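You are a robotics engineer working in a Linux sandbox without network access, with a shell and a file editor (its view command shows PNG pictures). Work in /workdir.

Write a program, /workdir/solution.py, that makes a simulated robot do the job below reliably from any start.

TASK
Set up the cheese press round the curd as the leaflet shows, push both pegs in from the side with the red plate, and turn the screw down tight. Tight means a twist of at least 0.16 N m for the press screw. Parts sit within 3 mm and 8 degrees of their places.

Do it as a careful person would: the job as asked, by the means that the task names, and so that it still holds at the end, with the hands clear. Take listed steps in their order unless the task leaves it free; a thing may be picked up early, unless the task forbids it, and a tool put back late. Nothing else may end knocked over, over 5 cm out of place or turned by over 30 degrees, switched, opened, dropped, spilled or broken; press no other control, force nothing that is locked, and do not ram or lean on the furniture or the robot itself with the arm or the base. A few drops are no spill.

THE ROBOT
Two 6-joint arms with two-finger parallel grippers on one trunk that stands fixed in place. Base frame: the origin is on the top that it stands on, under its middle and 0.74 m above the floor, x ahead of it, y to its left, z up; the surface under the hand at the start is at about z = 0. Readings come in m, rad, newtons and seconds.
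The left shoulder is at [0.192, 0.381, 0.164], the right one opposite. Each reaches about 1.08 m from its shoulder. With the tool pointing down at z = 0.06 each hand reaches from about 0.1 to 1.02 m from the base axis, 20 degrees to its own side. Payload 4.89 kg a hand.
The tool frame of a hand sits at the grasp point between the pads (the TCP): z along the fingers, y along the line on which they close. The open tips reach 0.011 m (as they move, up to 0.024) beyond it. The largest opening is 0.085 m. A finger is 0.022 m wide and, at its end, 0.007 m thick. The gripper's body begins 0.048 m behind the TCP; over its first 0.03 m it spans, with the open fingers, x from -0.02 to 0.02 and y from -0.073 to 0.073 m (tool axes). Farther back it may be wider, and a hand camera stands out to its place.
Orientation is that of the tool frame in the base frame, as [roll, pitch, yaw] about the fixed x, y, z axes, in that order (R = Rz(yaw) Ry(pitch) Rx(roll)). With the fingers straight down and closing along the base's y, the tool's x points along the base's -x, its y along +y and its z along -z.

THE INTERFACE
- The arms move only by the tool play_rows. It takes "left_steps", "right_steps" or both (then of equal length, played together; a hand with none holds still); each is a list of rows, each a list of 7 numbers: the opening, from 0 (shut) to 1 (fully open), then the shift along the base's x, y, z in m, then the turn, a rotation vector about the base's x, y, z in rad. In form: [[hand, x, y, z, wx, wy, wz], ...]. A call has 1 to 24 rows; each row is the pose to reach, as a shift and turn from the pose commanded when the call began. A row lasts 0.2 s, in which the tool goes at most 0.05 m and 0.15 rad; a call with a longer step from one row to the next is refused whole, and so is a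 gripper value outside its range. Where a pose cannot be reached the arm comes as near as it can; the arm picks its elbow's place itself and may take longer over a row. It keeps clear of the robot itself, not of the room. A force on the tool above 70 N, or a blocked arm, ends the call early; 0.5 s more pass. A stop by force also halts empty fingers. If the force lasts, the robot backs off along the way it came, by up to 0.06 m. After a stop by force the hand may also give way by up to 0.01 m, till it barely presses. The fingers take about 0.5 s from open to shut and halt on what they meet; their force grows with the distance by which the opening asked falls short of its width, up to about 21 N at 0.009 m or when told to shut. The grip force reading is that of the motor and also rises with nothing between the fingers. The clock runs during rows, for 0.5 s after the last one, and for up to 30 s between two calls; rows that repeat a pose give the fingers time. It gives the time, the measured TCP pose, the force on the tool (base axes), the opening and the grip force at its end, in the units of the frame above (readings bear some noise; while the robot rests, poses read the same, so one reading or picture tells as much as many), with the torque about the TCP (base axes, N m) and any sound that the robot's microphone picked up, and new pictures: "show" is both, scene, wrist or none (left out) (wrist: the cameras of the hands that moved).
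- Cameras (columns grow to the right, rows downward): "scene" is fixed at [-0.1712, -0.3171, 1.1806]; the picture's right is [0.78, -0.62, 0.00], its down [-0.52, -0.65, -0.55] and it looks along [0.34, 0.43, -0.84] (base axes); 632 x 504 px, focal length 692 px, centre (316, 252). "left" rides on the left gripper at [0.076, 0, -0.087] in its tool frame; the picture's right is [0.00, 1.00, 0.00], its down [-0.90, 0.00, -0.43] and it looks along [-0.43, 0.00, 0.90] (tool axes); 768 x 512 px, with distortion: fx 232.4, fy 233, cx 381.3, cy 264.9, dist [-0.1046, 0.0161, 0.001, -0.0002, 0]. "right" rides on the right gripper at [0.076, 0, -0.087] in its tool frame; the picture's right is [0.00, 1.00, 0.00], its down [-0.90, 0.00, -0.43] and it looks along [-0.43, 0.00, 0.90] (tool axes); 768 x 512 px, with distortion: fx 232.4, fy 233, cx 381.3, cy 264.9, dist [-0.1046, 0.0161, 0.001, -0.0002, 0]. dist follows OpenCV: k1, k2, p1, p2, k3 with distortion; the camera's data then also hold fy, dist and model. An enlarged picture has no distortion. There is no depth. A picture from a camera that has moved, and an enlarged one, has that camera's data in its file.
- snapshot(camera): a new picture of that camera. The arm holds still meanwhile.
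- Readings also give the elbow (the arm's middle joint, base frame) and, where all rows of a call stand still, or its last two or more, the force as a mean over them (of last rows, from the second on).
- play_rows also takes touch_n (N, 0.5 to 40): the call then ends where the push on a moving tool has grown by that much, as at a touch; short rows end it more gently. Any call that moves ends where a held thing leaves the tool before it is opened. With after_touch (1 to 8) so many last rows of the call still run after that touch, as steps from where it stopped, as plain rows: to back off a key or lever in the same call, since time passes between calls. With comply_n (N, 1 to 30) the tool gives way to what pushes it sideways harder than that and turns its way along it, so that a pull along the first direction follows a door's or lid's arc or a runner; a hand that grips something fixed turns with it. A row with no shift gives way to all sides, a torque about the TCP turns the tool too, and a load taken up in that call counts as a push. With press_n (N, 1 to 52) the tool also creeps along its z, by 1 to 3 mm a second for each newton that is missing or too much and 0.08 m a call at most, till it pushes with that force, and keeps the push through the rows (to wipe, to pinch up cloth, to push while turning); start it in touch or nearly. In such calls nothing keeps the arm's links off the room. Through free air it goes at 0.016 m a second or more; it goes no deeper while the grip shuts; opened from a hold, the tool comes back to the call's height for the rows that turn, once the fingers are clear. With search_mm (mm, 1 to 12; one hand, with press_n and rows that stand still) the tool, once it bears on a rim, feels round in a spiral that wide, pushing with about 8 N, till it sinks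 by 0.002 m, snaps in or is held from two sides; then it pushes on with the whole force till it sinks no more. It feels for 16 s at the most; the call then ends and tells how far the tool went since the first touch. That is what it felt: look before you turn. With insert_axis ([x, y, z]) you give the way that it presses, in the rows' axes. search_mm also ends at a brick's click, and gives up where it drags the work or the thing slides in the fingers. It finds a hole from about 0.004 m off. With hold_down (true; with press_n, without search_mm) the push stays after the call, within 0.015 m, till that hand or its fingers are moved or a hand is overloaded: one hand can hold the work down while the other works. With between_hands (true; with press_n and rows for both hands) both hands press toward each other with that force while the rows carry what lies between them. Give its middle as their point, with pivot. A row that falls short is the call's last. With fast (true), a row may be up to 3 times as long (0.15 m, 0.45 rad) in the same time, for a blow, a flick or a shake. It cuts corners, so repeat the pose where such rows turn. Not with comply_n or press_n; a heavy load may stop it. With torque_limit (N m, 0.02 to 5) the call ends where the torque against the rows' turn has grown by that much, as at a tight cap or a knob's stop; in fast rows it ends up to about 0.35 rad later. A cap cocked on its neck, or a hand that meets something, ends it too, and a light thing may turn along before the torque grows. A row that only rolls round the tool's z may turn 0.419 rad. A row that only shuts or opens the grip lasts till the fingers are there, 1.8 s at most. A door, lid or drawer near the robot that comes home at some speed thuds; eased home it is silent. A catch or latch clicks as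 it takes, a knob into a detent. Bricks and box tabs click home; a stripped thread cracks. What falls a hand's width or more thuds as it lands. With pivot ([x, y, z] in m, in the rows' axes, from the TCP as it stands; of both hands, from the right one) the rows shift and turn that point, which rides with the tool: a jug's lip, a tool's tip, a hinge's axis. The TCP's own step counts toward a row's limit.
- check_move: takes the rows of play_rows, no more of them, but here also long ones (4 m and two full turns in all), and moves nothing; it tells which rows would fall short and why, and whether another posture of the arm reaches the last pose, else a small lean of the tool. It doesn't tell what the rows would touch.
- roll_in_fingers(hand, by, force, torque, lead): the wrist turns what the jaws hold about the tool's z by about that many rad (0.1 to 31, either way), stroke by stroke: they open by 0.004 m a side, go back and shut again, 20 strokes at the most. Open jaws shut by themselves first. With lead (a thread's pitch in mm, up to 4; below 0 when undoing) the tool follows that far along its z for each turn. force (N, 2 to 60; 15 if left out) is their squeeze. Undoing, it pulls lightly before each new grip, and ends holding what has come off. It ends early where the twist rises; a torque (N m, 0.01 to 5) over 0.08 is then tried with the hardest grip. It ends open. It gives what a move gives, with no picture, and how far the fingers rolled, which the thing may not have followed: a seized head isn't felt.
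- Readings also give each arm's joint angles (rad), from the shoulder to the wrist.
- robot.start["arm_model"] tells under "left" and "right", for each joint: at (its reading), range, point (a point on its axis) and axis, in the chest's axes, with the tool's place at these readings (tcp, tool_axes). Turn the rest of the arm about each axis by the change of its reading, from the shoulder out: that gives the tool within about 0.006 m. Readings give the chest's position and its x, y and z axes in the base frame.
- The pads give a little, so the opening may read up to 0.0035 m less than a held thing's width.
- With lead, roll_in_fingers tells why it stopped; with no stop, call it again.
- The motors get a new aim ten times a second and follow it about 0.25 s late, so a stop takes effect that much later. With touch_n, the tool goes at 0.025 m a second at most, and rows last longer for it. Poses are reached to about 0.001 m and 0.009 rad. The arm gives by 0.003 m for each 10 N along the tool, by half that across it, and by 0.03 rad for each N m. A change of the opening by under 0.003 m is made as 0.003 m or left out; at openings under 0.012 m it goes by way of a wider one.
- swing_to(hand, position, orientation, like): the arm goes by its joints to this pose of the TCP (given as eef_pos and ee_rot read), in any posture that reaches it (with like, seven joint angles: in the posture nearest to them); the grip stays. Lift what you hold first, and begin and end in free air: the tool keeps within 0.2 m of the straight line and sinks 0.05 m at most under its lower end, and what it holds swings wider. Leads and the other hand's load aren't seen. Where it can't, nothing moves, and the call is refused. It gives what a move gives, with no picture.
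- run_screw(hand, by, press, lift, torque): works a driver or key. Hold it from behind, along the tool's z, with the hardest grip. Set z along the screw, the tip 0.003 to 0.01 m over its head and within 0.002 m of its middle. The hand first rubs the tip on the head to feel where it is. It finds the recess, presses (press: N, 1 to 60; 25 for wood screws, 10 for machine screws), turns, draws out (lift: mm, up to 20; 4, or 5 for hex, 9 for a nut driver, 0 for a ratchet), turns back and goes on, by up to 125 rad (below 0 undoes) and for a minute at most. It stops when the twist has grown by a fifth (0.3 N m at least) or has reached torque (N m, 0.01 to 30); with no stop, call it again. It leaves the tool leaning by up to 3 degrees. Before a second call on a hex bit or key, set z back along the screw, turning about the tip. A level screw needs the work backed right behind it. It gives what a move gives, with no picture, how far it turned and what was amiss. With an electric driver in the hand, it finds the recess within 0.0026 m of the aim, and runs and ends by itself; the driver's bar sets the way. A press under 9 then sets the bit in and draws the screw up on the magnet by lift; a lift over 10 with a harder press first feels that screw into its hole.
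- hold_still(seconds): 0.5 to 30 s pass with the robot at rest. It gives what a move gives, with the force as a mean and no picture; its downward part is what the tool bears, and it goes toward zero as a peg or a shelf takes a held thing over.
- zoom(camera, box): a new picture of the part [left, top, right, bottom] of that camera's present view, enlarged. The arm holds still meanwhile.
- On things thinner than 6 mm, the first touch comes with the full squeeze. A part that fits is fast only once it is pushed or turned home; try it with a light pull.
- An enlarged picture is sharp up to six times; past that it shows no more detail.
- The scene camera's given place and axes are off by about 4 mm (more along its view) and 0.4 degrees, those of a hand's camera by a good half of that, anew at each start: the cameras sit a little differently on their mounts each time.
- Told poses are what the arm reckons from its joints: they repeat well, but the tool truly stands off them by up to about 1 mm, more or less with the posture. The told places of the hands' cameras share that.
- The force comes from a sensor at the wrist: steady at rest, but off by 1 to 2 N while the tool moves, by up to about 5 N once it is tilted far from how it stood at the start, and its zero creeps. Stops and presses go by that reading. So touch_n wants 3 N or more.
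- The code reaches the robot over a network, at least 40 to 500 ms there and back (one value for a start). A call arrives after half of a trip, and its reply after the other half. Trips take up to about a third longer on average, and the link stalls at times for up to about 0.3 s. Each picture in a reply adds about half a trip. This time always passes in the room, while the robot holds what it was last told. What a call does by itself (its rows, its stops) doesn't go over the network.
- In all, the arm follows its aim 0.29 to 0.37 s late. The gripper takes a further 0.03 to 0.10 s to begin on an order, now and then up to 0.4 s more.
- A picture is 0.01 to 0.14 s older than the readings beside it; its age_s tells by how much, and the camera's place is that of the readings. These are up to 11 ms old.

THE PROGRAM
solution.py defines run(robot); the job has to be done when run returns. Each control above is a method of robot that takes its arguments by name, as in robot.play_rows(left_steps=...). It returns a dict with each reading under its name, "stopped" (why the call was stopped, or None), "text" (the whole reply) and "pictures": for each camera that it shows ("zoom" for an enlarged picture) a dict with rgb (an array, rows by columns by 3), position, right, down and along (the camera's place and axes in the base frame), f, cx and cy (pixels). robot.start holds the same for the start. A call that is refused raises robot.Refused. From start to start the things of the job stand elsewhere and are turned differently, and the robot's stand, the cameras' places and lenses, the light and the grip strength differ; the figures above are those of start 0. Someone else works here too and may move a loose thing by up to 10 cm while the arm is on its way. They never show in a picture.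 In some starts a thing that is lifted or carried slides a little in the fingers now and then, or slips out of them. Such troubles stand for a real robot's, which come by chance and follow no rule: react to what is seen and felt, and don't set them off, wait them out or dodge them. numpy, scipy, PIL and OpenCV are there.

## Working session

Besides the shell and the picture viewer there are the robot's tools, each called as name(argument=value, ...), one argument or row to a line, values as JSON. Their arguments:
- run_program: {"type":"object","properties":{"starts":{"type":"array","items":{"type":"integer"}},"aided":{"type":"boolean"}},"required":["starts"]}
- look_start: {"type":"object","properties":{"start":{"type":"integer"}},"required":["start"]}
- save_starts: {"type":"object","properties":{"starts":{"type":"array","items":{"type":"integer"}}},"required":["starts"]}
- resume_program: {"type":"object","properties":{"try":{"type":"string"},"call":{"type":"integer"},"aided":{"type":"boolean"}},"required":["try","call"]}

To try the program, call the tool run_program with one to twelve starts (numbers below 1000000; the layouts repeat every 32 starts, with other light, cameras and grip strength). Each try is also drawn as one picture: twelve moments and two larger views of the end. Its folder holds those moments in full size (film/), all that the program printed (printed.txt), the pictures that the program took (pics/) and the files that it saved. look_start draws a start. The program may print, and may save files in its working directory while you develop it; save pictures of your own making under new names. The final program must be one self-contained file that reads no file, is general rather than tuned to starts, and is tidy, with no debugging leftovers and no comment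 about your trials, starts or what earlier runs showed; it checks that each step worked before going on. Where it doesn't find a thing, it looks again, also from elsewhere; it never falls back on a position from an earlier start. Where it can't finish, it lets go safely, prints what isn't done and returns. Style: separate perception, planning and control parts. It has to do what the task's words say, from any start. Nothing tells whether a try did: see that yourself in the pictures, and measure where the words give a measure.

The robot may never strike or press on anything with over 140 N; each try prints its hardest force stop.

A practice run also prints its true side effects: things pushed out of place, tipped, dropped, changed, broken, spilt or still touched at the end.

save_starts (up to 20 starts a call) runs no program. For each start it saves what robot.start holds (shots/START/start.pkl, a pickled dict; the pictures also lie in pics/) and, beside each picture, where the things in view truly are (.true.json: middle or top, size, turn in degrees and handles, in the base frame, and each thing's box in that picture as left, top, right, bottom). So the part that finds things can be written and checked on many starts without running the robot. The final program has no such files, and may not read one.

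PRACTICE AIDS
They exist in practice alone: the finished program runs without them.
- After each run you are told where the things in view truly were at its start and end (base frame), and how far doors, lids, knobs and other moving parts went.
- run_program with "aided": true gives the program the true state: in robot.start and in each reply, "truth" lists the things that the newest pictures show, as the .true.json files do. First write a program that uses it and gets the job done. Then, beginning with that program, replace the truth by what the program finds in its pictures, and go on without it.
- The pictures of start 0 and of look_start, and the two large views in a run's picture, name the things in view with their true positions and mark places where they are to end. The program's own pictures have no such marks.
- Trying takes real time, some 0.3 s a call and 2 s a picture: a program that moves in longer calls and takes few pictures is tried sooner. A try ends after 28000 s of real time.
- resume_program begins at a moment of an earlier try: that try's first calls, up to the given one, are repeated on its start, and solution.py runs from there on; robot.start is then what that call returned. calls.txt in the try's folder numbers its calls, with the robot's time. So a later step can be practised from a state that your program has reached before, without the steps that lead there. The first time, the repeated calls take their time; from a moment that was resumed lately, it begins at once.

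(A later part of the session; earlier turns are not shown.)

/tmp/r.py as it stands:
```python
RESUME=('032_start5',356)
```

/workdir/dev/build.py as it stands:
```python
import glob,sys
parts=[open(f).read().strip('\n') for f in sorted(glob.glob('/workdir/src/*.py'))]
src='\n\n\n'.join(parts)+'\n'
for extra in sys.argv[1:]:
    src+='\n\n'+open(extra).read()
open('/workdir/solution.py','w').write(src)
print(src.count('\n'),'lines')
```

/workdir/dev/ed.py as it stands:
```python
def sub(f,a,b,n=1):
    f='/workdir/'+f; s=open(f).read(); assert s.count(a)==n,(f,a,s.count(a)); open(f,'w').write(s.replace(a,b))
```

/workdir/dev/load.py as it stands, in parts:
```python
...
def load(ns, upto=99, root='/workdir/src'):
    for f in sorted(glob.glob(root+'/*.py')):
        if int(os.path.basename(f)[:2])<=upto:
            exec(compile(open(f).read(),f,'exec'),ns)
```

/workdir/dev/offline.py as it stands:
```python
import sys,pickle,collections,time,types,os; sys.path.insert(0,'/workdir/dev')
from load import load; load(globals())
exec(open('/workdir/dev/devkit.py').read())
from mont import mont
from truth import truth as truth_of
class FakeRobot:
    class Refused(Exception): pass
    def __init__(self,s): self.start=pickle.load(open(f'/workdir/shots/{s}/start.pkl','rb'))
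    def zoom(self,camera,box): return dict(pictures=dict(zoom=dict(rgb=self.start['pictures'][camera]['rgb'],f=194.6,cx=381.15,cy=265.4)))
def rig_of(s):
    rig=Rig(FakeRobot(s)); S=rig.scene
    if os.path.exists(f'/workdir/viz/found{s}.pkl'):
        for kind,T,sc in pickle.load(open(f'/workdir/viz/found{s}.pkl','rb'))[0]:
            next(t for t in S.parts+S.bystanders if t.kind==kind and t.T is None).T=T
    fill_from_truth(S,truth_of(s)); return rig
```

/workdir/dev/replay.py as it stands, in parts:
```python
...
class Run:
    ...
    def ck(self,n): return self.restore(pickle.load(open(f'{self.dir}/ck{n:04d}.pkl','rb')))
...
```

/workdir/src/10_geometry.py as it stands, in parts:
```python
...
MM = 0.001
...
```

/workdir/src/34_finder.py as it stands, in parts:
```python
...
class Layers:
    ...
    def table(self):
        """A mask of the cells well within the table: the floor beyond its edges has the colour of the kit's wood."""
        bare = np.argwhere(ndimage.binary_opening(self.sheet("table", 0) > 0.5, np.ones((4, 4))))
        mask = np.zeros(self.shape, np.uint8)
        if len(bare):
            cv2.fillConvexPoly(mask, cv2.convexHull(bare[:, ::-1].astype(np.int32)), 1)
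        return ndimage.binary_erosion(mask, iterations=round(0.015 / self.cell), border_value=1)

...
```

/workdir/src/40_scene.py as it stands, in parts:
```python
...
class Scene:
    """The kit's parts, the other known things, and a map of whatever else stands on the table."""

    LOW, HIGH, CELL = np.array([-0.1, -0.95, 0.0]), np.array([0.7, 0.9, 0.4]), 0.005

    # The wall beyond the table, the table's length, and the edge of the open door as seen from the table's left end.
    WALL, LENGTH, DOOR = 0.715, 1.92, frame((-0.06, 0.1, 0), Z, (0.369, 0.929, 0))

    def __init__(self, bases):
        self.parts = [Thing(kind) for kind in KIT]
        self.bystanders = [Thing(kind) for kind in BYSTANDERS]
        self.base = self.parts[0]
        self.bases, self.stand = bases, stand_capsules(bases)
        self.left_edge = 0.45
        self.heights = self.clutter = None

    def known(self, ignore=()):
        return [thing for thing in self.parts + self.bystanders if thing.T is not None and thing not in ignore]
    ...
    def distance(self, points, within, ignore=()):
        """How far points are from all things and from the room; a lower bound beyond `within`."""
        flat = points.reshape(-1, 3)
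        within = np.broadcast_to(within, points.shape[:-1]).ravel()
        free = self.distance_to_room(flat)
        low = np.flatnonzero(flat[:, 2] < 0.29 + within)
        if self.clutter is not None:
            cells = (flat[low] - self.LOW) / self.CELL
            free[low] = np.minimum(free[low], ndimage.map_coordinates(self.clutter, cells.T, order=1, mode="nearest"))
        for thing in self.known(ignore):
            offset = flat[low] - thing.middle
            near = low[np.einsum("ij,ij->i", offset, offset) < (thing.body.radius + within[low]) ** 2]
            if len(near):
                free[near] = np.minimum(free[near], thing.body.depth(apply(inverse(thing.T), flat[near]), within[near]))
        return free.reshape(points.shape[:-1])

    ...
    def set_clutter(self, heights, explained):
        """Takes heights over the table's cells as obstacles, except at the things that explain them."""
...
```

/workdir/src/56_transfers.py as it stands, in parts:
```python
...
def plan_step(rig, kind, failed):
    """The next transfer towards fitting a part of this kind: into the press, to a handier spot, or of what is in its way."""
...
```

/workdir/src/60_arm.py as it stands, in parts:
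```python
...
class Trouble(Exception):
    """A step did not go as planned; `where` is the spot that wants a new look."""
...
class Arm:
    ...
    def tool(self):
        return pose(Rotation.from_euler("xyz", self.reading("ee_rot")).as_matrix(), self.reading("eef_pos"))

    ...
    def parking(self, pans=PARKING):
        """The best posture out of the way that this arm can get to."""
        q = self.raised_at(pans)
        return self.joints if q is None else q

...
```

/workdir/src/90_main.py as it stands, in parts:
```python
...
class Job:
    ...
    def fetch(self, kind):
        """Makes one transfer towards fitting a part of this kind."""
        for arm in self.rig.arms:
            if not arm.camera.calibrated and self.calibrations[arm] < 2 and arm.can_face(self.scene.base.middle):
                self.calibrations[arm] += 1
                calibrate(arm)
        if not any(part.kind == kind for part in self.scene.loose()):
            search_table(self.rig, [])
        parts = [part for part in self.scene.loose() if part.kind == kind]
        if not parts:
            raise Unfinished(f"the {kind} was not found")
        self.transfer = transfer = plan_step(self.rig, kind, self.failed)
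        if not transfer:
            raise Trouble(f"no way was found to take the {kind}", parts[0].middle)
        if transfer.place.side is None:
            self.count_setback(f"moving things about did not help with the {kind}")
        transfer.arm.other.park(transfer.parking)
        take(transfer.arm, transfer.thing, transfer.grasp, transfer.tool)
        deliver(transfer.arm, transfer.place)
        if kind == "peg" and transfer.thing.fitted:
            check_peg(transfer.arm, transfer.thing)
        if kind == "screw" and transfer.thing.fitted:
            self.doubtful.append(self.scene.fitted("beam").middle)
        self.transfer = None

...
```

```bash
cd /workdir; cat > /tmp/e.py <<'EOF'
exec(open('/workdir/dev/ed.py').read())
sub('src/40_scene.py','''        self.heights = self.clutter = None
''','''        self.heights = self.clutter = None
        self.trim = 0.0
''')
sub('src/40_scene.py','''ndimage.map_coordinates(self.clutter, cells.T, order=1, mode="nearest"))''','''ndimage.map_coordinates(self.clutter, cells.T, order=1, mode="nearest") + self.trim)''')
sub('src/40_scene.py','''    """The kit's parts, the other known things, and a map of whatever else stands on the table."""
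''','''    """The kit's parts, the other known things, and a map of whatever else stands on the table.

    The map draws things some millimetres too large; `trim` of that is taken off when a part can't be had otherwise."""
''')
sub('src/90_main.py','''        self.transfer = transfer = plan_step(self.rig, kind, self.failed)
        if not transfer:
            raise Trouble(f"no way was found to take the {kind}", parts[0].middle)
''','''        for self.scene.trim in (0.0, 5 * MM):
            self.transfer = transfer = plan_step(self.rig, kind, self.failed)
            if transfer:
                break
        else:
            raise Trouble(f"no way was found to take the {kind}", parts[0].middle)
''')
EOF
python /tmp/e.py; cat > /tmp/a.py <<'EOF'
exec(open('/workdir/dev/replay.py').read())
def show(P): print(P and f'{P.thing.kind} {P.arm.name} cost {P.cost:.2f} g{P.grasp.cost:.2f} w{P.grasp.width*1000:.0f}/{P.grasp.gap*1000:.0f} z{np.round(P.tool[:3,2],2)} y{np.round(P.tool[:3,1],2)} side {P.place.side} at {np.round(P.thing.middle,3)} park {P.parking[0]:.1f}')
R=Run('036_start16')
for n in (349,358,382,408,435,461):
    rig=R.ck(n); S=rig.scene
    if n>349:
        k=min(m for m in R.by if m>n+15); l=R.by[k]
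        for t,v in zip(S.parts,l['things']): t.T=v[0]
        S.set_clutter(pickle.load(open(R.dir+'/ck0349.pkl','rb'))['heights'],[])
    for S.trim in (0,5*MM):
        t=time.time(); P=plan_step(rig,'peg',[])
        if P: break
    print(n,S.trim,end=' '); show(P)
EOF
python /tmp/a.py
```

```text
349 0 peg left cost 1.49 g0.35 w16/34 z[ 0.21 -0.11 -0.97] y[0.48 0.88 0.  ] side -1 at [ 0.391 -0.374  0.006] park -2.1
358 0.005 peg left cost 7.04 g2.65 w16/20 z[ 0.18 -0.29 -0.94] y[-0.18 -0.95  0.26] side -1 at [ 0.385 -0.398  0.007] park -1.0
382 0.005 peg right cost 12.66 g3.65 w61/79 z[-0.  0. -1.] y[ 0.99 -0.12 -0.  ] side None at [ 0.39  -0.402  0.006] park -1.0
408 0.005 peg left cost 6.02 g1.65 w16/23 z[ 0.21 -0.27 -0.94] y[-0.1  -0.96  0.26] side -1 at [ 0.39  -0.401  0.007] park -1.0
435 0.005 None
461 0.005 None
```

```bash
cd /workdir; ls runs/036_start8/ck* runs/036_start18/ck* | tr '\n' ' ' | sed 's/runs.036_start//g'; echo "RESUME=('036_start16',382)" > /tmp/r.py; python dev/build.py /tmp/r.py dev/spy.py
```

```text
18/ck0102.pkl 18/ck0129.pkl 18/ck0153.pkl 18/ck0178.pkl 18/ck0201.pkl 18/ck0224.pkl 18/ck0249.pkl 18/ck0272.pkl 18/ck0295.pkl 18/ck0319.pkl 18/ck0344.pkl 18/ck0352.pkl 18/ck0361.pkl 18/ck0387.pkl 18/ck0415.pkl 18/ck0425.pkl 18/ck0544.pkl 18/ck0565.pkl 18/ck0671.pkl 18/ck0691.pkl 18/ck0699.pkl 18/ck0717.pkl 18/ck0737.pkl 18/ck0756.pkl 8/ck0073.pkl 8/ck0101.pkl 8/ck0124.pkl 8/ck0148.pkl 8/ck0171.pkl 8/ck0195.pkl 8/ck0218.pkl 8/ck0243.pkl 8/ck0269.pkl 8/ck0293.pkl 8/ck0318.pkl 8/ck0344.pkl 8/ck0352.pkl 8/ck0425.pkl 8/ck0443.pkl 8/ck0458.pkl 8/ck0473.pkl 8/ck0488.pkl 8/ck0503.pkl 8/ck0518.pkl 8/ck0533.pkl 8/ck0548.pkl 8/ck0563.pkl 8/ck0578.pkl 3036 lines
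```

resume_program(
  try="036_start16",
  call=382,
  aided=true,
)

```text
start 16: the program ran to its end; ended at 1476 s after 248 calls; force stops 0; side effects: none; picture: runs/037_start16/film.png
truly, at the start (base frame, m): cheese press base middle [0.338, 0.012, 0.021], turned -90.0 degrees; press post middle [0.448, -0.06, 0.096], turned -111.0 degrees; locking peg middle [0.39, -0.374, 0.006], turned -120.0 degrees; press post middle [0.287, -0.212, 0.017], turned 65.0 degrees; locking peg middle [0.236, -0.24, 0.006], turned -46.0 degrees; whey dish middle [0.268, 0.229, 0.012], turned -3.0 degrees; drainer middle [0.23, 0.365, 0.009], turned 167.0 degrees; round curd middle [0.555, 0.369, 0.018], turned -115.0 degrees; mould hoop middle [0.45, 0.201, 0.026], turned 102.0 degrees; follower middle [0.188, -0.157, 0.017], turned -12.0 degrees; pressure block middle [0.32, -0.133, 0.013], turned -97.0 degrees; press screw middle [0.381, -0.181, 0.016], turned 176.0 degrees; leaflet middle [0.621, 0.046, 0.133], turned -90.0 degrees; post holder middle [0.445, -0.24, 0.017], turned -90.0 degrees; gingerbread man middle [0.46, -0.445, 0.045], turned -90.0 degrees; curd saucer middle [0.41, 0.335, 0.004], turned -90.0 degrees
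truly, at the end (base frame, m): cheese press base middle [0.338, 0.012, 0.021], turned -90.0 degrees; press post middle [0.338, -0.076, 0.107], turned -90.0 degrees; locking peg middle [0.333, 0.101, 0.182], turned 91.0 degrees; press post middle [0.338, 0.1, 0.107], turned -90.0 degrees; locking peg middle [0.334, -0.076, 0.182], turned -91.0 degrees; whey dish middle [0.338, 0.012, 0.048], turned -17.0 degrees; drainer middle [0.337, 0.011, 0.049], turned 122.0 degrees; round curd middle [0.337, 0.011, 0.063], turned -160.0 degrees; mould hoop middle [0.338, 0.012, 0.071], turned 87.0 degrees; follower middle [0.338, 0.012, 0.097], turned 18.0 degrees; pressure block middle [0.338, 0.013, 0.115], turned -83.0 degrees; cross beam middle [0.338, 0.012, 0.169], turned 90.0 degrees; press screw middle [0.338, 0.012, 0.173], turned -127.0 degrees; door gable middle [0.475, -0.575, 0.059], turned -90.0 degrees; side wall middle [0.375, -0.575, 0.038], turned -90.0 degrees; garden board middle [0.38, -0.815, 0.011], turned -90.0 degrees
trouble: the screw is stuck above the block
the press is set up, pegged and tight
```

```bash
cd /workdir; cut -c1-150 runs/037_start16/log.txt | grep -av "wind q" | head -150
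```

```text
[383 813s c1] -- look_again [ 0.384 -0.398  0.007]
[396 848s c3]     refit screw 0.70 v4 d[-0.1 -0.3  0.2] r5 e[-0.4 -0.4 -0.4]
[396 848s c19] == peg None
[396 848s c50] == peg peg right cost 11.04 g3.65 w61/79 tilt 0 side None at [ 0.389 -0.402  0.007] park -1.0
[400 889s c50]     refit peg 0.96 v1 d[-0.1  0.2 -0.3] r7 e[ 0.4  0.3 -0.5]
[402 891s c50]     refit peg 0.96 v1 d[0.1 0.2 0.1] r0 e[ 0.5  0.5 -0.3]
[404 895s c50]     go touch 5 -> False off[ 0.3 -0.   0.6] F[-0.5 -0.6 -0.3] gap 79.2
[405 897s c50]     grip gap 61.2 f31.1
[408 900s c51]     held peg 0.95 d[ 0.4  0.4 -0.8] r[ -8. -26.  29.] e[0.6 0.2 0.6]
[411 906s c51]     held peg 0.95 d[-0.4  0.1  0.2] r[ -7. -17.  30.] e[ 1.  -0.4 -0.9]
[414 908s c51]     held peg 0.95 d[-0.5  0.2  0.2] r[ -8. -16.  28.] e[ 1.2 -0.6 -0.8]
[416 911s c51]     go touch 5 -> True off[ 0.4 -0.4  0.7] F[-0.1 -0.7 -0.2] gap 61.2
[416 911s c51]   pushed peg [-0.3  0.6  5. ]
[420 917s c51]     refit peg 0.96 v1 d[-2.1  0.5 -0.2] r11 e[ 0.3  0.  -0.6]
[420 917s c56] == peg peg right cost 3.53 g0.00 w16/34 tilt 6 side -1 at [ 0.278 -0.2    0.006] park -1.0
[423 927s c56]     refit peg 0.95 v1 d[-0.3 -0.1  0.2] r7 e[-0.  -0.  -0.4]
[425 929s c56]     refit peg 0.95 v1 d[ 0.2 -0.2  0.1] r1 e[ 0.1 -0.2 -0.3]
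[427 933s c56]     go touch 5 -> False off[-0.5  0.8 -0.1] F[-1.  -0.4 -0.5] gap 33.9
[428 934s c56]     grip gap 15.9 f30.9
[431 938s c56]     held peg 0.89 d[-0.1  0.5 -0.2] r[ -1. -14.  -5.] e[ 0.5 -0.1  0.6]
[435 945s c57]     held peg 0.94 d[-0.1  0.4 -0.2] r[ -1. -12.  -5.] e[-0.4 -0.2  0.1]
[435 945s c57]     refit beam 0.87 v2 d[-0.8  0.   0. ] r5 e[-1.1 -0.4  0.1]
[435 945s c57]     refit post 0.75 v2 d[ 0.   0.2 -0. ] r3 e[-0.2  0.4  0.5]
[435 945s c57]     refit beam 0.87 v2 d[-0.1 -0.   0.1] r0 e[-1.2 -0.4  0.2]
[438 948s c57]     held peg 0.94 d[-0.3  0.5  0. ] r[ -1. -13.  -5.] e[ 0.5 -0.3 -0.2]
[438 948s c58]     refit beam 0.84 v2 d[0.2 0.3 0.1] r1 e[-1.  -0.1  0.3]
[438 948s c58]     refit post 0.80 v2 d[-0.1  0.3 -0.2] r8 e[-0.3  0.6  0.2]
[438 948s c58]     refit beam 0.84 v2 d[-0.1  0.   0.1] r0 e[-1.  -0.1  0.4]
[440 955s c58]     go touch 5 -> False off[ 0.1  0.2 -0.2] F[-1.3  0.2 -0.9] gap 15.9
[440 955s c58]   pushed peg [-1.1  0.2  4.6]
[444 961s c58]     refit peg 0.93 v1 d[-0.8 -0.5 -0.1] r9 e[-0.3  0.1  0.4]
[444 961s c58]   seat peg True [-0.3  0.6  8.9]
[445 961s c58]     refit post 0.90 v1 d[ 0.1 -0.4 -0. ] r9 e[-0.2  0.2  0.2]
[445 961s c58]     refit beam 0.91 v1 d[ 0.7 -0.4 -0. ] r2 e[-0.3 -0.5  0.3]
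[445 961s c59]     refit peg 0.92 v1 d[ 0.  -0.  -0.1] r0 e[-0.3  0.1  0.3]
[445 961s c59]   peg gap 0.2
[445 961s c64] == screw screw right cost 4.05 g2.00 w17/35 tilt 14 side 0 at [ 0.381 -0.181  0.016] park -1.0
[448 972s c65]     refit screw 0.85 v1 d[-0.4  0.1  0.8] r1041 e[-0.8 -0.3  0.4]
[450 974s c65]     refit screw 0.85 v1 d[-0.1 -0.   0.4] r56 e[-0.9 -0.3  0.8]
[452 979s c65]     go touch 5 -> False off[-0.4  0.3  0.2] F[-0.7 -0.4 -1.1] gap 34.5
[453 981s c65]     grip gap 17.1 f30.3
[456 984s c66]     held screw 0.91 d[ 0.3 -0.  -0.3] r[  4.  20. -11.] e[-0.1 -0.6  1.5]
[460 993s c66]     look covers 0.94 f194
[461 993s c67]     held screw 0.85 d[ 0.2 -0.   0.1] r[ 4. 19. -8.] e[ 0.9 -0.8  0.4]
[461 993s c67]     refit beam 0.92 v3 d[ 0.7 -0.2 -0.3] r3 e[ 0.4 -0.6  0.1]
[461 993s c68]     refit beam 0.92 v3 d[-0.   0.1 -0.1] r0 e[ 0.3 -0.6 -0. ]
[464 996s c68]     look covers 0.94 f194
[465 996s c69]     held screw 0.85 d[ 0.2 -0.  -0. ] r[ 6. 25. -6.] e[ 0.1 -1.1 -0.2]
[465 996s c69]     refit beam 0.90 v3 d[-0.2 -0.  -0.1] r1 e[ 0.1 -0.6 -0.1]
[465 996s c69]     refit beam 0.90 v3 d[-0.  0. -0.] r0 e[ 0.1 -0.6 -0.1]
[468 1006s c69]     go touch 4 -> True off[ 0.4 -0.8  7.3] F[ 3.6 -1.1 -1.7] gap 17.1
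[468 1006s c69]   pushed screw [0.3 0.9 2.7]
[472 1012s c70]     refit screw 0.76 v1 d[0.1 0.2 0.1] r1117 e[ 0.8 -1.1 -0.1]
[472 1012s c70]   seat screw True [0.3 0.8 1.3]
[473 1014s c70] -- look_again [0.338 0.012 0.169]
[485 1049s c72]     refit base 0.63 v4 d[0. 0. 0.] r0 e[-0.2  0.2 -0.6]
[485 1049s c82]     relocate_press True
[485 1049s c85]     refit screw 0.55 v4 d[-0.5  0.4 -0.1] r23 e[-0.6  1.3 -1. ]
[485 1049s c90]     refit beam 0.66 v4 d[0.5 0.  0.1] r3 e[-0.2  1.5 -0.8]
[485 1049s c91]     refit leaflet 0.57 v2 d[ 3.1  2.7 -1.4] r4 
[485 1049s c91]     refit holder 0.58 v3 d[-1.4  0.1 -1. ] r12 
[485 1049s c93] -- tighten 
[489 1077s c94]     refit beam 0.91 v2 d[0.4 0.2 0.8] r2 e[ 0.3  1.7 -0.1]
[489 1077s c95]     refit screw 0.84 v2 d[ 1.  -0.4  3.1] r20 e[0.4 0.9 2.1]
[489 1077s c95]   screw gap 14.6 e[0.4 0.9 2.1]
[491 1084s c95]     go touch 5 -> False off[ 0.8 -0.4  0.2] F[ 0.1 -0.7  0.6] gap 66.4
[492 1085s c95]     grip gap 45.2 f31.1
[503 1118s c95]     grip gap 45.2 f30.7
[514 1150s c96]     grip gap 45.2 f31.2
[525 1183s c96]     grip gap 45.2 f31.1
[536 1216s c96]     grip gap 44.7 f31.0
[547 1249s c96]     grip gap 45.2 f30.6
[558 1282s c96]     grip gap 44.7 f31.3
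[569 1314s c96]     grip gap 45.2 f30.5
[574 1320s c96]   STOP play_rows stopped in row 8 (left hand): the torque grew by the amount asked; the commanded pose is now the measured one
[586 1337s c96]     refit beam 0.90 v2 d[ 0.1 -0.9  0.5] r6 e[0.4 0.8 0.4]
[586 1337s c98]     refit screw 0.85 v2 d[-0.1 -0.4  0.2] r17 e[0.2 0.3 1.8]
[586 1337s c98]   screw gap 4.3 e[0.2 0.3 1.8]
[586 1337s c98] TROUBLE the screw is stuck above the block
[586 1337s c98] -- look_again [0.338 0.013 0.175]
[597 1368s c100]     refit base 0.64 v4 d[0. 0. 0.] r0 e[-1.   2.2 -1.5]
[597 1368s c110]     relocate_press True
[597 1368s c113]     refit screw 0.57 v4 d[-1.4  0.3 -4.7] r16 e[ 0.3  1.2 -0.9]
[597 1368s c118]     refit leaflet 0.63 v2 d[0.7 0.  1.5] r4 
[597 1368s c118]     refit holder 0.62 v3 d[0.2 1.6 0.2] r1 
[597 1368s c118] -- push_home 
[598 1390s c118]     grip gap 0.0 f25.5
[601 1398s c119]     go touch 4 -> False off[ 0.1  0.  -0.4] F[-0.9 -0.4  0.4] gap 0.0
[605 1406s c119]     refit post 0.80 v1 d[-0.3 -0.5 -0. ] r1 e[-0.1  1.4  1.4]
[605 1406s c119]     refit beam 0.88 v1 d[-0.6 -0.2  0. ] r5 e[0.2 1.5 0.5]
[605 1406s c119]     refit peg 0.93 v1 d[-0.3 -0.1  0. ] r13 e[-0.1  1.7  0.4]
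[605 1406s c119]   peg gap 0.1
[605 1406s c119] -- tighten 
[609 1411s c120]     refit beam 0.92 v2 d[ 0.3 -0.3  0.1] r1 e[0.5 1.3 0.6]
[609 1411s c121]     refit screw 0.83 v2 d[ 0.3 -0.5  2.6] r13 e[0.6 0.7 1.7]
[609 1411s c121]   screw gap 2.2 e[0.6 0.7 1.7]
[611 1418s c121]     go touch 5 -> False off[ 0.2 -0.1 -0.4] F[ 0.2 -0.7  0.4] gap 66.4
[612 1419s c121]     grip gap 48.4 f30.9
[618 1426s c122]     refit beam 0.94 v2 d[-0.2 -0.5  0.2] r4 e[0.3 1.7 0.7]
[618 1426s c123]     refit screw 0.83 v2 d[-0.2 -0.6  0.4] r36 e[0.4 1.1 2.2]
[618 1426s c123]   screw gap 2.6 e[0.4 1.1 2.2]
[618 1426s c123] -- look_again [0.338 0.014 0.17 ]
[629 1456s c124]     refit base 0.64 v4 d[0. 0. 0.] r0 e[0.4 2.8 0.6]
[629 1456s c132]     relocate_press True
[629 1456s c134]     refit screw 0.52 v4 d[-0.7  1.2 -2.3] r14 e[-0.2  2.  -0.4]
[629 1456s c138]     refit leaflet 0.59 v2 d[-0.3  0.7 -0.7] r3 
[629 1456s c138]     refit holder 0.62 v3 d[-0.5  0.1  0.4] r4 
[630 1476s c139] END
```

```bash
cd /workdir && wc -l src/*.py && ls runs | tail -20
```

```text
    12 src/00_head.py
    87 src/10_geometry.py
   302 src/20_solids.py
   105 src/22_robot_shapes.py
   133 src/24_parts.py
   243 src/30_camera.py
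   276 src/34_finder.py
   254 src/40_scene.py
    86 src/50_kinematics.py
   142 src/52_routes.py
    89 src/54_grasps.py
   108 src/55_places.py
   208 src/56_transfers.py
   253 src/60_arm.py
   163 src/70_looking.py
   302 src/80_skills.py
   139 src/90_main.py
  2902 total
032_start8
033_start5
034_start5
035_start10
035_start15
035_start17
035_start18
035_start2
035_start4
035_start6
035_start9
036_start12
036_start13
036_start16
036_start18
036_start19
036_start5
036_start6
036_start8
037_start16
```

```bash
cd /workdir && cat src/80_skills.py src/90_main.py
```

```text
# ======================================================================================
# Control: handling the parts
# ======================================================================================

CURD_GAP, KNOB_GAP = 0.051, 0.066

# Twists of the press screw in N m: where it begins to bear, and what it is tightened to.
SNUG, TIGHT = 0.08, 0.26


def carrying_speed(arm):
    return 0.4 if arm.load.thing.kind == "curd" else 0.7


def observe(arm, thing):
    """Looks at a loose thing from where the hand is, and for it if it isn't where it was."""
    scene, views = arm.rig.scene, [arm.look(thing.corners, 0.012)]
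    if scene.refit(thing, views, least=SURE) < SURE and not scene.relocate(thing, views + [arm.look()]):
        where, thing.T = thing.middle, None
        raise Trouble(f"the {thing.kind} is not where it was seen", where)


def close_in(arm, thing, tool):
    """Brings the open fingers round a thing, looking at it on the way; tells whether it lay as planned."""
    hold = inverse(grasp_frame(thing)) @ tool
    arm.move_to(tool @ shift(0, 0, -STANDOFF))
    observe(arm, thing)
    if not close_to(grasp_frame(thing) @ hold, tool, 4 * MM, 0.07):
        return False
    arm.go(grasp_frame(thing) @ hold @ shift(0, 0, -0.035), 0.4)
    observe(arm, thing)
    if not close_to(grasp_frame(thing) @ hold, tool, 5 * MM, 0.09):
        arm.withdraw()
        return False
    tool = grasp_frame(thing) @ hold
    arm.go(tool @ shift(0, 0, -0.028), 0.3)
    touched = arm.go(tool, 0.08, touch_n=5)
    if distance(arm.tool, tool) > 2.5 * MM:
        raise (Trouble(f"the fingers met something beside the {thing.kind}", thing.middle) if touched
               else OutOfReach(f"the {arm.name} arm stopped short of the {thing.kind}"))
    return True


def approach(arm, thing, grasp, tool):
    """Closes in on a thing, from another side if it turns out to lie otherwise."""
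    arm.grip(grasp.gap)
    for _ in range(3):
        with arm.heading_for(tool):
            if close_in(arm, thing, tool):
                return
        cost, tool = best_pick(arm, thing, grasp)
        if not np.isfinite(cost):
            break
    raise Trouble(f"the {thing.kind} has to be taken another way")


def take(arm, thing, grasp, tool):
    """Picks a thing up and measures how it sits in the hand."""
    approach(arm, thing, grasp, tool)
    held, where = inverse(arm.tool) @ thing.T, thing.middle
    arm.grip(CURD_GAP if thing.kind == "curd" else 0.0)
    if thing.kind != "curd" and not -(8 if thing.kind == "screw" else 4) * MM < arm.gap - grasp.width < 3 * MM:
        arm.grip(grasp.gap)
        raise Trouble(f"the fingers did not shut on the {thing.kind} as they should", where)
    if thing.kind == "post" and abs(arm.gap - grasp.width) > 1.1 * MM:
        held = held @ tipped(90, Z)
    arm.load, arm.first_hold = Load(thing, held), held
    thing.T, thing.held = None, True
    start = arm.aim
    if arm.go(shift(0.014 * Z) @ start, 0.1, touch_n=12):
        arm.go(start, 0.1, touch_n=12)
        let_go(arm)
        raise Trouble(f"the {thing.kind} is caught on something", where)
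    arm.go(shift(LIFT * Z) @ start, 0.4)
    measure_load(arm, [look_at_load(arm)])


def look_at_load(arm):
    return arm.look(apply(arm.tool @ arm.load.T, skin_of(arm.load.thing.kind)[0][::7]), 0.012)


def measure_load(arm, views):
    """Updates how the load sits in the hand, from views taken where the hand is now."""
    thing = arm.load.thing
    holds = [arm.first_hold] + [arm.load.T] * (not close_to(arm.load.T, arm.first_hold, 3 * MM, 0.05))
    sighting = best_of(fit_held(thing.kind, arm.tool @ T, arm.tool, arm.gap, views, arm.rig.scene.scenery()) for T in holds)
    if max(sighting.score, sighting.support - 0.3) < 0.4:
        raise arm.lost() if thing.kind == "curd" else Trouble(f"the {thing.kind} has shifted in the hand")
    arm.load = Load(thing, inverse(arm.tool) @ sighting.T)


def sight_place(arm, place):
    """Measures the load and the press afresh; gives the place as it then turns out."""
    scene, thing = arm.rig.scene, arm.load.thing
    skin = skin_of(thing.kind)[0][::7]
    points = apply(arm.tool @ arm.load.T, skin)
    leading = points[points @ place.way > (points @ place.way).max() - 0.03]
    views = [arm.look(np.vstack([leading, leading + (place.T[:3, 3] - (arm.tool @ arm.load.T)[:3, 3]) / 2]), 0.012),
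             arm.look(np.vstack([points, scene.base.corners]))] + [look_at_load(arm) for _ in range(thing.kind == "screw")]
    measure_load(arm, views)
    carried = arm.tool @ arm.load.T
    if place.side is not None:
        load = [(thing.body, carried)]
        if not scene.press_stands(views, load) and not scene.relocate_press(views + [arm.look()], load):
            raise Trouble("the base is not where it was seen", scene.base.middle)
        for support in supports_of(scene, thing.kind, place.side):
            scene.refit(support, views, 0.0015, 0.5, load)
        place = place_of(scene, thing.kind, place.side)
    return turned_like(place, thing.kind, carried)


def tool_for(arm, place, back):
    """The tool's pose that holds the load `back` short of its place."""
    return shift(-back * place.way) @ place.T @ inverse(arm.load.T)


def hover(arm, place):
    """Carries the load to just before its place; gives that place as last seen."""
    for _ in range(4):
        cost, place = best_place(arm, arm.load, arm.gap, place)
        if not np.isfinite(cost):
            break
        with arm.heading_for(tool_for(arm, place, 0)):
            arm.move_to(tool_for(arm, place, place.entry + HOVER), carrying_speed(arm))
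        place = sight_place(arm, place)
        if close_to(tool_for(arm, place, place.entry + HOVER), arm.aim, 8 * MM, 0.08):
            return place
    raise Trouble(f"the {arm.load.thing.kind} can't be brought to its place as it is held")


def push_in(arm, place, aside):
    """Moves the load into its place, harder if it sticks; gives how far short of home it ends."""
    kind = arm.load.thing.kind
    arm.go(shift(aside) @ tool_for(arm, place, place.entry - 2 * MM), 0.2)
    if kind == "curd":
        arm.go(tool_for(arm, place, 0.7 * MM), 0.08)
    further = MM if kind == "peg" else 7 * MM
    for force in FITS[kind].pushes if place.side is not None else FITS[kind].pushes[:1]:
        arm.go(shift(aside) @ tool_for(arm, place, -further), 0.05, touch_n=force)
        if misfit(kind, arm.tool @ arm.load.T, place)[0] < 1.5 * MM:
            break
    return misfit(kind, arm.tool @ arm.load.T, place)[0]


def insert(arm, place, attempt):
    """From just before its place, moves the load home; where it won't go, backs out again. Tells whether it is home."""
    kind, clear = arm.load.thing.kind, arm.aim
    arm.go(tool_for(arm, place, place.entry), 0.3)
    place = sight_place(arm, place)
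    if close_to(tool_for(arm, place, place.entry), arm.aim, 4 * MM, 0.05):
        aside = place.T[:3, :3] @ apply(turn(Z, 2.1 * attempt), 0.7 * MM * X) * (attempt > 1)
        if push_in(arm, place, aside) < (FITS[kind].slack * MM if place.side is not None else 0.01):
            return True
    arm.go(shift(((clear - arm.aim)[:3, 3] @ place.way) * place.way) @ arm.aim, 0.1)
    return False


def let_go(arm):
    """Opens the fingers and draws the hand back."""
    thing, held = arm.load
    thing.T, thing.held, arm.load = arm.tool @ held, False, None
    arm.grip(released_gap(thing.kind, CURD_WIDTH if thing.kind == "curd" else arm.gap))
    arm.go(arm.aim @ shift(0, 0, -0.025), 0.15)
    arm.go(arm.aim @ shift(0, 0, 0.025 - STANDOFF), 0.4)


def deliver(arm, place):
    """Takes the load to its place, lets go, and checks by eye how it sits."""
    scene, thing = arm.rig.scene, arm.load.thing
    for attempt in range(5):
        place = hover(arm, place)
        with arm.heading_for(tool_for(arm, place, 0)):
            if insert(arm, place, attempt):
                break
    else:
        raise Trouble(f"the {thing.kind} would not go into its place", place.T[:3, 3])
    let_go(arm)
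    if place.side is None:
        sunk = levelled(thing.kind, thing.T)
        thing.T = shift(-lowest_point(thing.kind, sunk) * Z) @ sunk
        observe(arm, thing)
    elif scene.refit(thing, [arm.look(thing.corners)], 0.003, 1.5) < DOUBTFUL or not seat(scene, thing):
        raise Trouble(f"the {thing.kind} does not seem to sit right", thing.middle)


def set_aside(arm):
    """Puts the load down on a free spot of the table, or else on what lies under it; gives where it then is."""
    thing = arm.load.thing
    for spot in table_places(arm.rig.scene, thing, arm.tool[:3, 3]):
        cost, place = best_place(arm, arm.load, arm.gap, spot)
        if np.isfinite(cost) and arm.travel(tool_for(arm, place, place.entry + HOVER), carrying_speed(arm)):
            break
    height = lowest_point(thing.kind, arm.tool @ arm.load.T)
    with suppress(OutOfReach):
        arm.go(shift((0.7 * MM - height if thing.kind == "curd" else -0.02 - height) * Z) @ arm.aim, 0.08, touch_n=4)
    let_go(arm)
    return thing.middle


def peg_gap(scene, peg):
    return misfit("peg", peg.T, place_of(scene, "peg", peg.side))[0]


def push_home(rig, peg):
    """Pushes a peg's head up to the beam with the shut fingers."""
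    scene = rig.scene
    way = place_of(scene, "peg", peg.side).way
    chosen = best_hand(rig, lambda arm: best_push(arm, peg, way))
    if not chosen:
        raise Trouble("no hand can get behind the peg")
    arm, tool, parking = chosen
    arm.other.park(parking)
    arm.grip(0.0)
    behind = shift(-(peg_gap(scene, peg) + 6 * MM) * way) @ tool
    with arm.heading_for(tool):
        arm.move_to(behind @ shift(0, 0, -0.05))
        arm.go(behind, 0.2)
        arm.go(shift(1.5 * MM * way) @ tool, 0.03, touch_n=4)
    arm.go(behind, 0.2)
    arm.go(behind @ shift(0, 0, -STANDOFF), 0.4)
    peg.T = shift(peg_gap(scene, peg) * way) @ peg.T
    go_to_viewpoint(arm, apply(peg.T, PEG_SHAFT * Z), 0.19, 0.0, 0.0)
    check_peg(arm, peg)


def check_peg(arm, peg):
    scene = arm.rig.scene
    views = [arm.look(peg.corners, 0.025)]
    for thing in supports_of(scene, "peg", peg.side):
        scene.refit(thing, views, 0.002, 0.3)
    if scene.refit(peg, views, 0.003, 0.5) < DOUBTFUL:
        raise Trouble("a peg is not where it was put", peg.middle)


def screw_gap(scene):
    """How far the screw's tip stands over the pressure block."""
    block = scene.fitted("block")
    return scene.fitted("screw").T[2, 3] - apply(block.T, block.body.high[2] * Z)[2]


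def check_screw(arm, screw):
    scene, beam = arm.rig.scene, arm.rig.scene.fitted("beam")
    views = [arm.look(screw.corners), arm.look(beam.corners)]
    if min(scene.refit(beam, views, 0.002, 0.5), scene.refit(screw, views, 0.002, 3)) < DOUBTFUL:
        raise Trouble("the screw is not where it was put", screw.middle)


def wind(arm, screw):
    """Grips the knob and turns it through a stroke; tells whether it came tight.

    The arm overruns a stop by torque, so near the end the knob is turned in small steps, with the twist read after each."""
    def screwed(angle):
        return shift(-angle * SCREW_PITCH / (2 * np.pi) * Z) @ start @ turn(Z, angle)

    start, first_roll, zero = arm.aim, arm.joints[5], arm.reading("moment")[2]
    arm.grip(0.0)
    angle, twist, small_steps = 0.0, 0.0, 4
    for _ in range(120):
        if twist > TIGHT or angle > STROKE - 0.02 or not 0.042 < arm.gap < 0.054:
            break
        if small_steps > 0 or twist > SNUG:
            angles, small_steps = [angle + 0.03] * 3, small_steps - 1
            stopped = arm.play([screwed(a) for a in angles])
        else:
            angles = np.minimum(np.arange(angle, STROKE, 0.1)[:24] + 0.1, STROKE)
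            stopped = arm.play([screwed(a) for a in angles], torque_limit=SNUG)
        angle, twist = angles[-1], arm.reading("moment")[2] - zero
        if stopped:
            angle, small_steps = abs(arm.joints[5] - first_roll), 12
    arm.grip(KNOB_GAP)
    screw.T = screwed(angle) @ inverse(start) @ screw.T
    if twist > TIGHT:
        return True
    if angle < STROKE - 0.02:
        raise Trouble("the fingers could not turn the screw's knob", screw.middle)
    arm.follow([[screwed(angle) @ turn(Z, -back) for back in np.linspace(0, angle, 4)]])
    return False


def tighten(rig):
    """Turns the screw down till it resists with the twist TIGHT."""
    scene, screw = rig.scene, rig.scene.fitted("screw")
    chosen = best_hand(rig, lambda arm: best_knob_grip(arm, screw, KNOB_GAP))
    if not chosen:
        raise Trouble("no hand can get at the screw")
    arm, tool, parking = chosen
    arm.other.park(parking)
    arm.grip(KNOB_GAP)
    arm.move_to(shift(STANDOFF * Z) @ tool)
    check_screw(arm, screw)
    tool = knob_pose(screw, tool)
    arm.go(shift(0.03 * Z) @ tool, 0.3)
    if arm.go(tool, 0.08, touch_n=5):
        raise Trouble("the fingers met the screw's knob", screw.middle)
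    strokes = int((max(screw_gap(scene), 0) + 4 * MM) / (SCREW_PITCH * STROKE / (2 * np.pi))) + 1
    tight = any(wind(arm, screw) for _ in range(strokes))
    arm.go(shift(STANDOFF * Z) @ arm.aim, 0.3)
    check_screw(arm, screw)
    if not tight:
        raise Trouble("the screw did not come tight", screw.middle)
    if screw_gap(scene) > 3 * MM:
        raise Trouble("the screw is stuck above the block", screw.middle)
# ======================================================================================
# The job
# ======================================================================================

# Errors that perception or planning may run into in a state of the table that they were not made for.
UNFORESEEN = (ArithmeticError, AttributeError, LookupError, StopIteration, TypeError, ValueError, cv2.error)


class Job:
    """Works through the leaflet, always doing what the state of the press calls for next."""

    # The setbacks put up with for each part; a pose that the robot would not take counts for a third.
    PATIENCE = 10

    def __init__(self, rig):
        self.rig, self.scene = rig, rig.scene
        self.transfer, self.failed, self.doubtful = None, [], []
        self.setbacks, self.slips, self.pushes, self.calibrations = Counter(), Counter(), Counter(), Counter()
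        self.explored = self.tight = False

    def remaining(self):
        """What is still to be done, in words."""
        todo = [f"the {part.kind} is not fitted" for part in self.scene.parts[1:] if not part.fitted]
        todo += ["a peg is not pushed home" for _ in self.loose_pegs(2.2 * MM)]
        return todo + ["the screw is not tight"] * (not self.tight)

    def loose_pegs(self, gap):
        return [peg for peg in self.scene.of_kind("peg")
                if peg.fitted and all(supports_of(self.scene, "peg", peg.side)) and peg_gap(self.scene, peg) > gap]

    def carry_out(self):
        while self.remaining() or self.doubtful:
            try:
                self.recover()
                self.step()
            except Trouble as trouble:
                self.note(trouble)
            except UNFORESEEN as error:
                self.note(Trouble(f"a step could not be worked out: {error!r}", self.scene.base.middle if self.explored else None))

    def count_setback(self, reason, weight=1.0):
        kind = next_kind(self.scene)
        self.setbacks[kind] += weight
        if self.setbacks[kind] > self.PATIENCE * max(KIT.count(kind), 1):
            raise Unfinished(reason)

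    def note(self, trouble):
        print(f"trouble: {trouble}")
        self.count_setback(str(trouble), 1 / 3 if isinstance(trouble, OutOfReach) else 1)
        if self.transfer:
            slips = self.slips[self.transfer.thing] = self.slips[self.transfer.thing] + isinstance(trouble, Slipped)
            self.failed += [self.transfer] * (slips > 2 or not isinstance(trouble, Slipped))
        self.doubtful += [trouble.where] * (trouble.where is not None and self.explored)

    def recover(self):
        """After a trouble: frees the hands, then looks again where there is doubt."""
        transfer, self.transfer = self.transfer, None
        for arm in self.rig.arms:
            if transfer or self.doubtful:
                arm.withdraw()
            if arm.load and transfer and not self.doubtful and sum(t is transfer for t in self.failed) < 2 and transfer.place.side is not None:
                self.transfer = transfer
                measure_load(arm, [look_at_load(arm)])
                deliver(arm, place_of(self.scene, transfer.thing.kind, transfer.place.side))
                self.transfer = None
            elif arm.load:
                self.doubtful.append(set_aside(arm))
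        while self.doubtful:
            look_again(self.rig, self.doubtful.pop())

    def step(self):
        scene, kind = self.scene, next_kind(self.scene)
        pegs = [peg for peg in self.loose_pegs(2.2 * MM if self.tight else 1.2 * MM) if self.pushes[peg] < 5]
        if any(seat(scene, part) for part in scene.loose() if part.kind == kind):
            return
        if not self.explored:
            explore(self.rig)
            self.explored = True
        elif pegs:
            self.pushes[pegs[0]] += 1
            self.tight = False
            push_home(self.rig, pegs[0])
        elif kind:
            self.fetch(kind)
        elif not self.tight:
            tighten(self.rig)
            self.tight = True
            self.doubtful.append(scene.fitted("beam").middle)
        elif self.remaining():
            raise Unfinished("a peg would not go in further")

    def fetch(self, kind):
        """Makes one transfer towards fitting a part of this kind."""
        for arm in self.rig.arms:
            if not arm.camera.calibrated and self.calibrations[arm] < 2 and arm.can_face(self.scene.base.middle):
                self.calibrations[arm] += 1
                calibrate(arm)
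        if not any(part.kind == kind for part in self.scene.loose()):
            search_table(self.rig, [])
        parts = [part for part in self.scene.loose() if part.kind == kind]
        if not parts:
            raise Unfinished(f"the {kind} was not found")
        for self.scene.trim in (0.0, 5 * MM):
            self.transfer = transfer = plan_step(self.rig, kind, self.failed)
            if transfer:
                break
        else:
            raise Trouble(f"no way was found to take the {kind}", parts[0].middle)
        if transfer.place.side is None:
            self.count_setback(f"moving things about did not help with the {kind}")
        transfer.arm.other.park(transfer.parking)
        take(transfer.arm, transfer.thing, transfer.grasp, transfer.tool)
        deliver(transfer.arm, transfer.place)
        if kind == "peg" and transfer.thing.fitted:
            check_peg(transfer.arm, transfer.thing)
        if kind == "screw" and transfer.thing.fitted:
            self.doubtful.append(self.scene.fitted("beam").middle)
        self.transfer = None

    def leave(self):
        """Puts down whatever is still held and takes both hands clear."""
        for arm in self.rig.arms:
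            with suppress(Trouble, *UNFORESEEN):
                arm.withdraw()
                if arm.load:
                    set_aside(arm)
        for arm in self.rig.arms:
            with suppress(Trouble, *UNFORESEEN):
                arm.park()


def run(robot):
    job = Job(Rig(robot))
    try:
        job.carry_out()
    except (Trouble, Unfinished) as reason:
        print(f"giving up: {reason}")
    job.leave()
    print("not done: " + "; ".join(job.remaining()) if job.remaining() else "the press is set up, pegged and tight")
```

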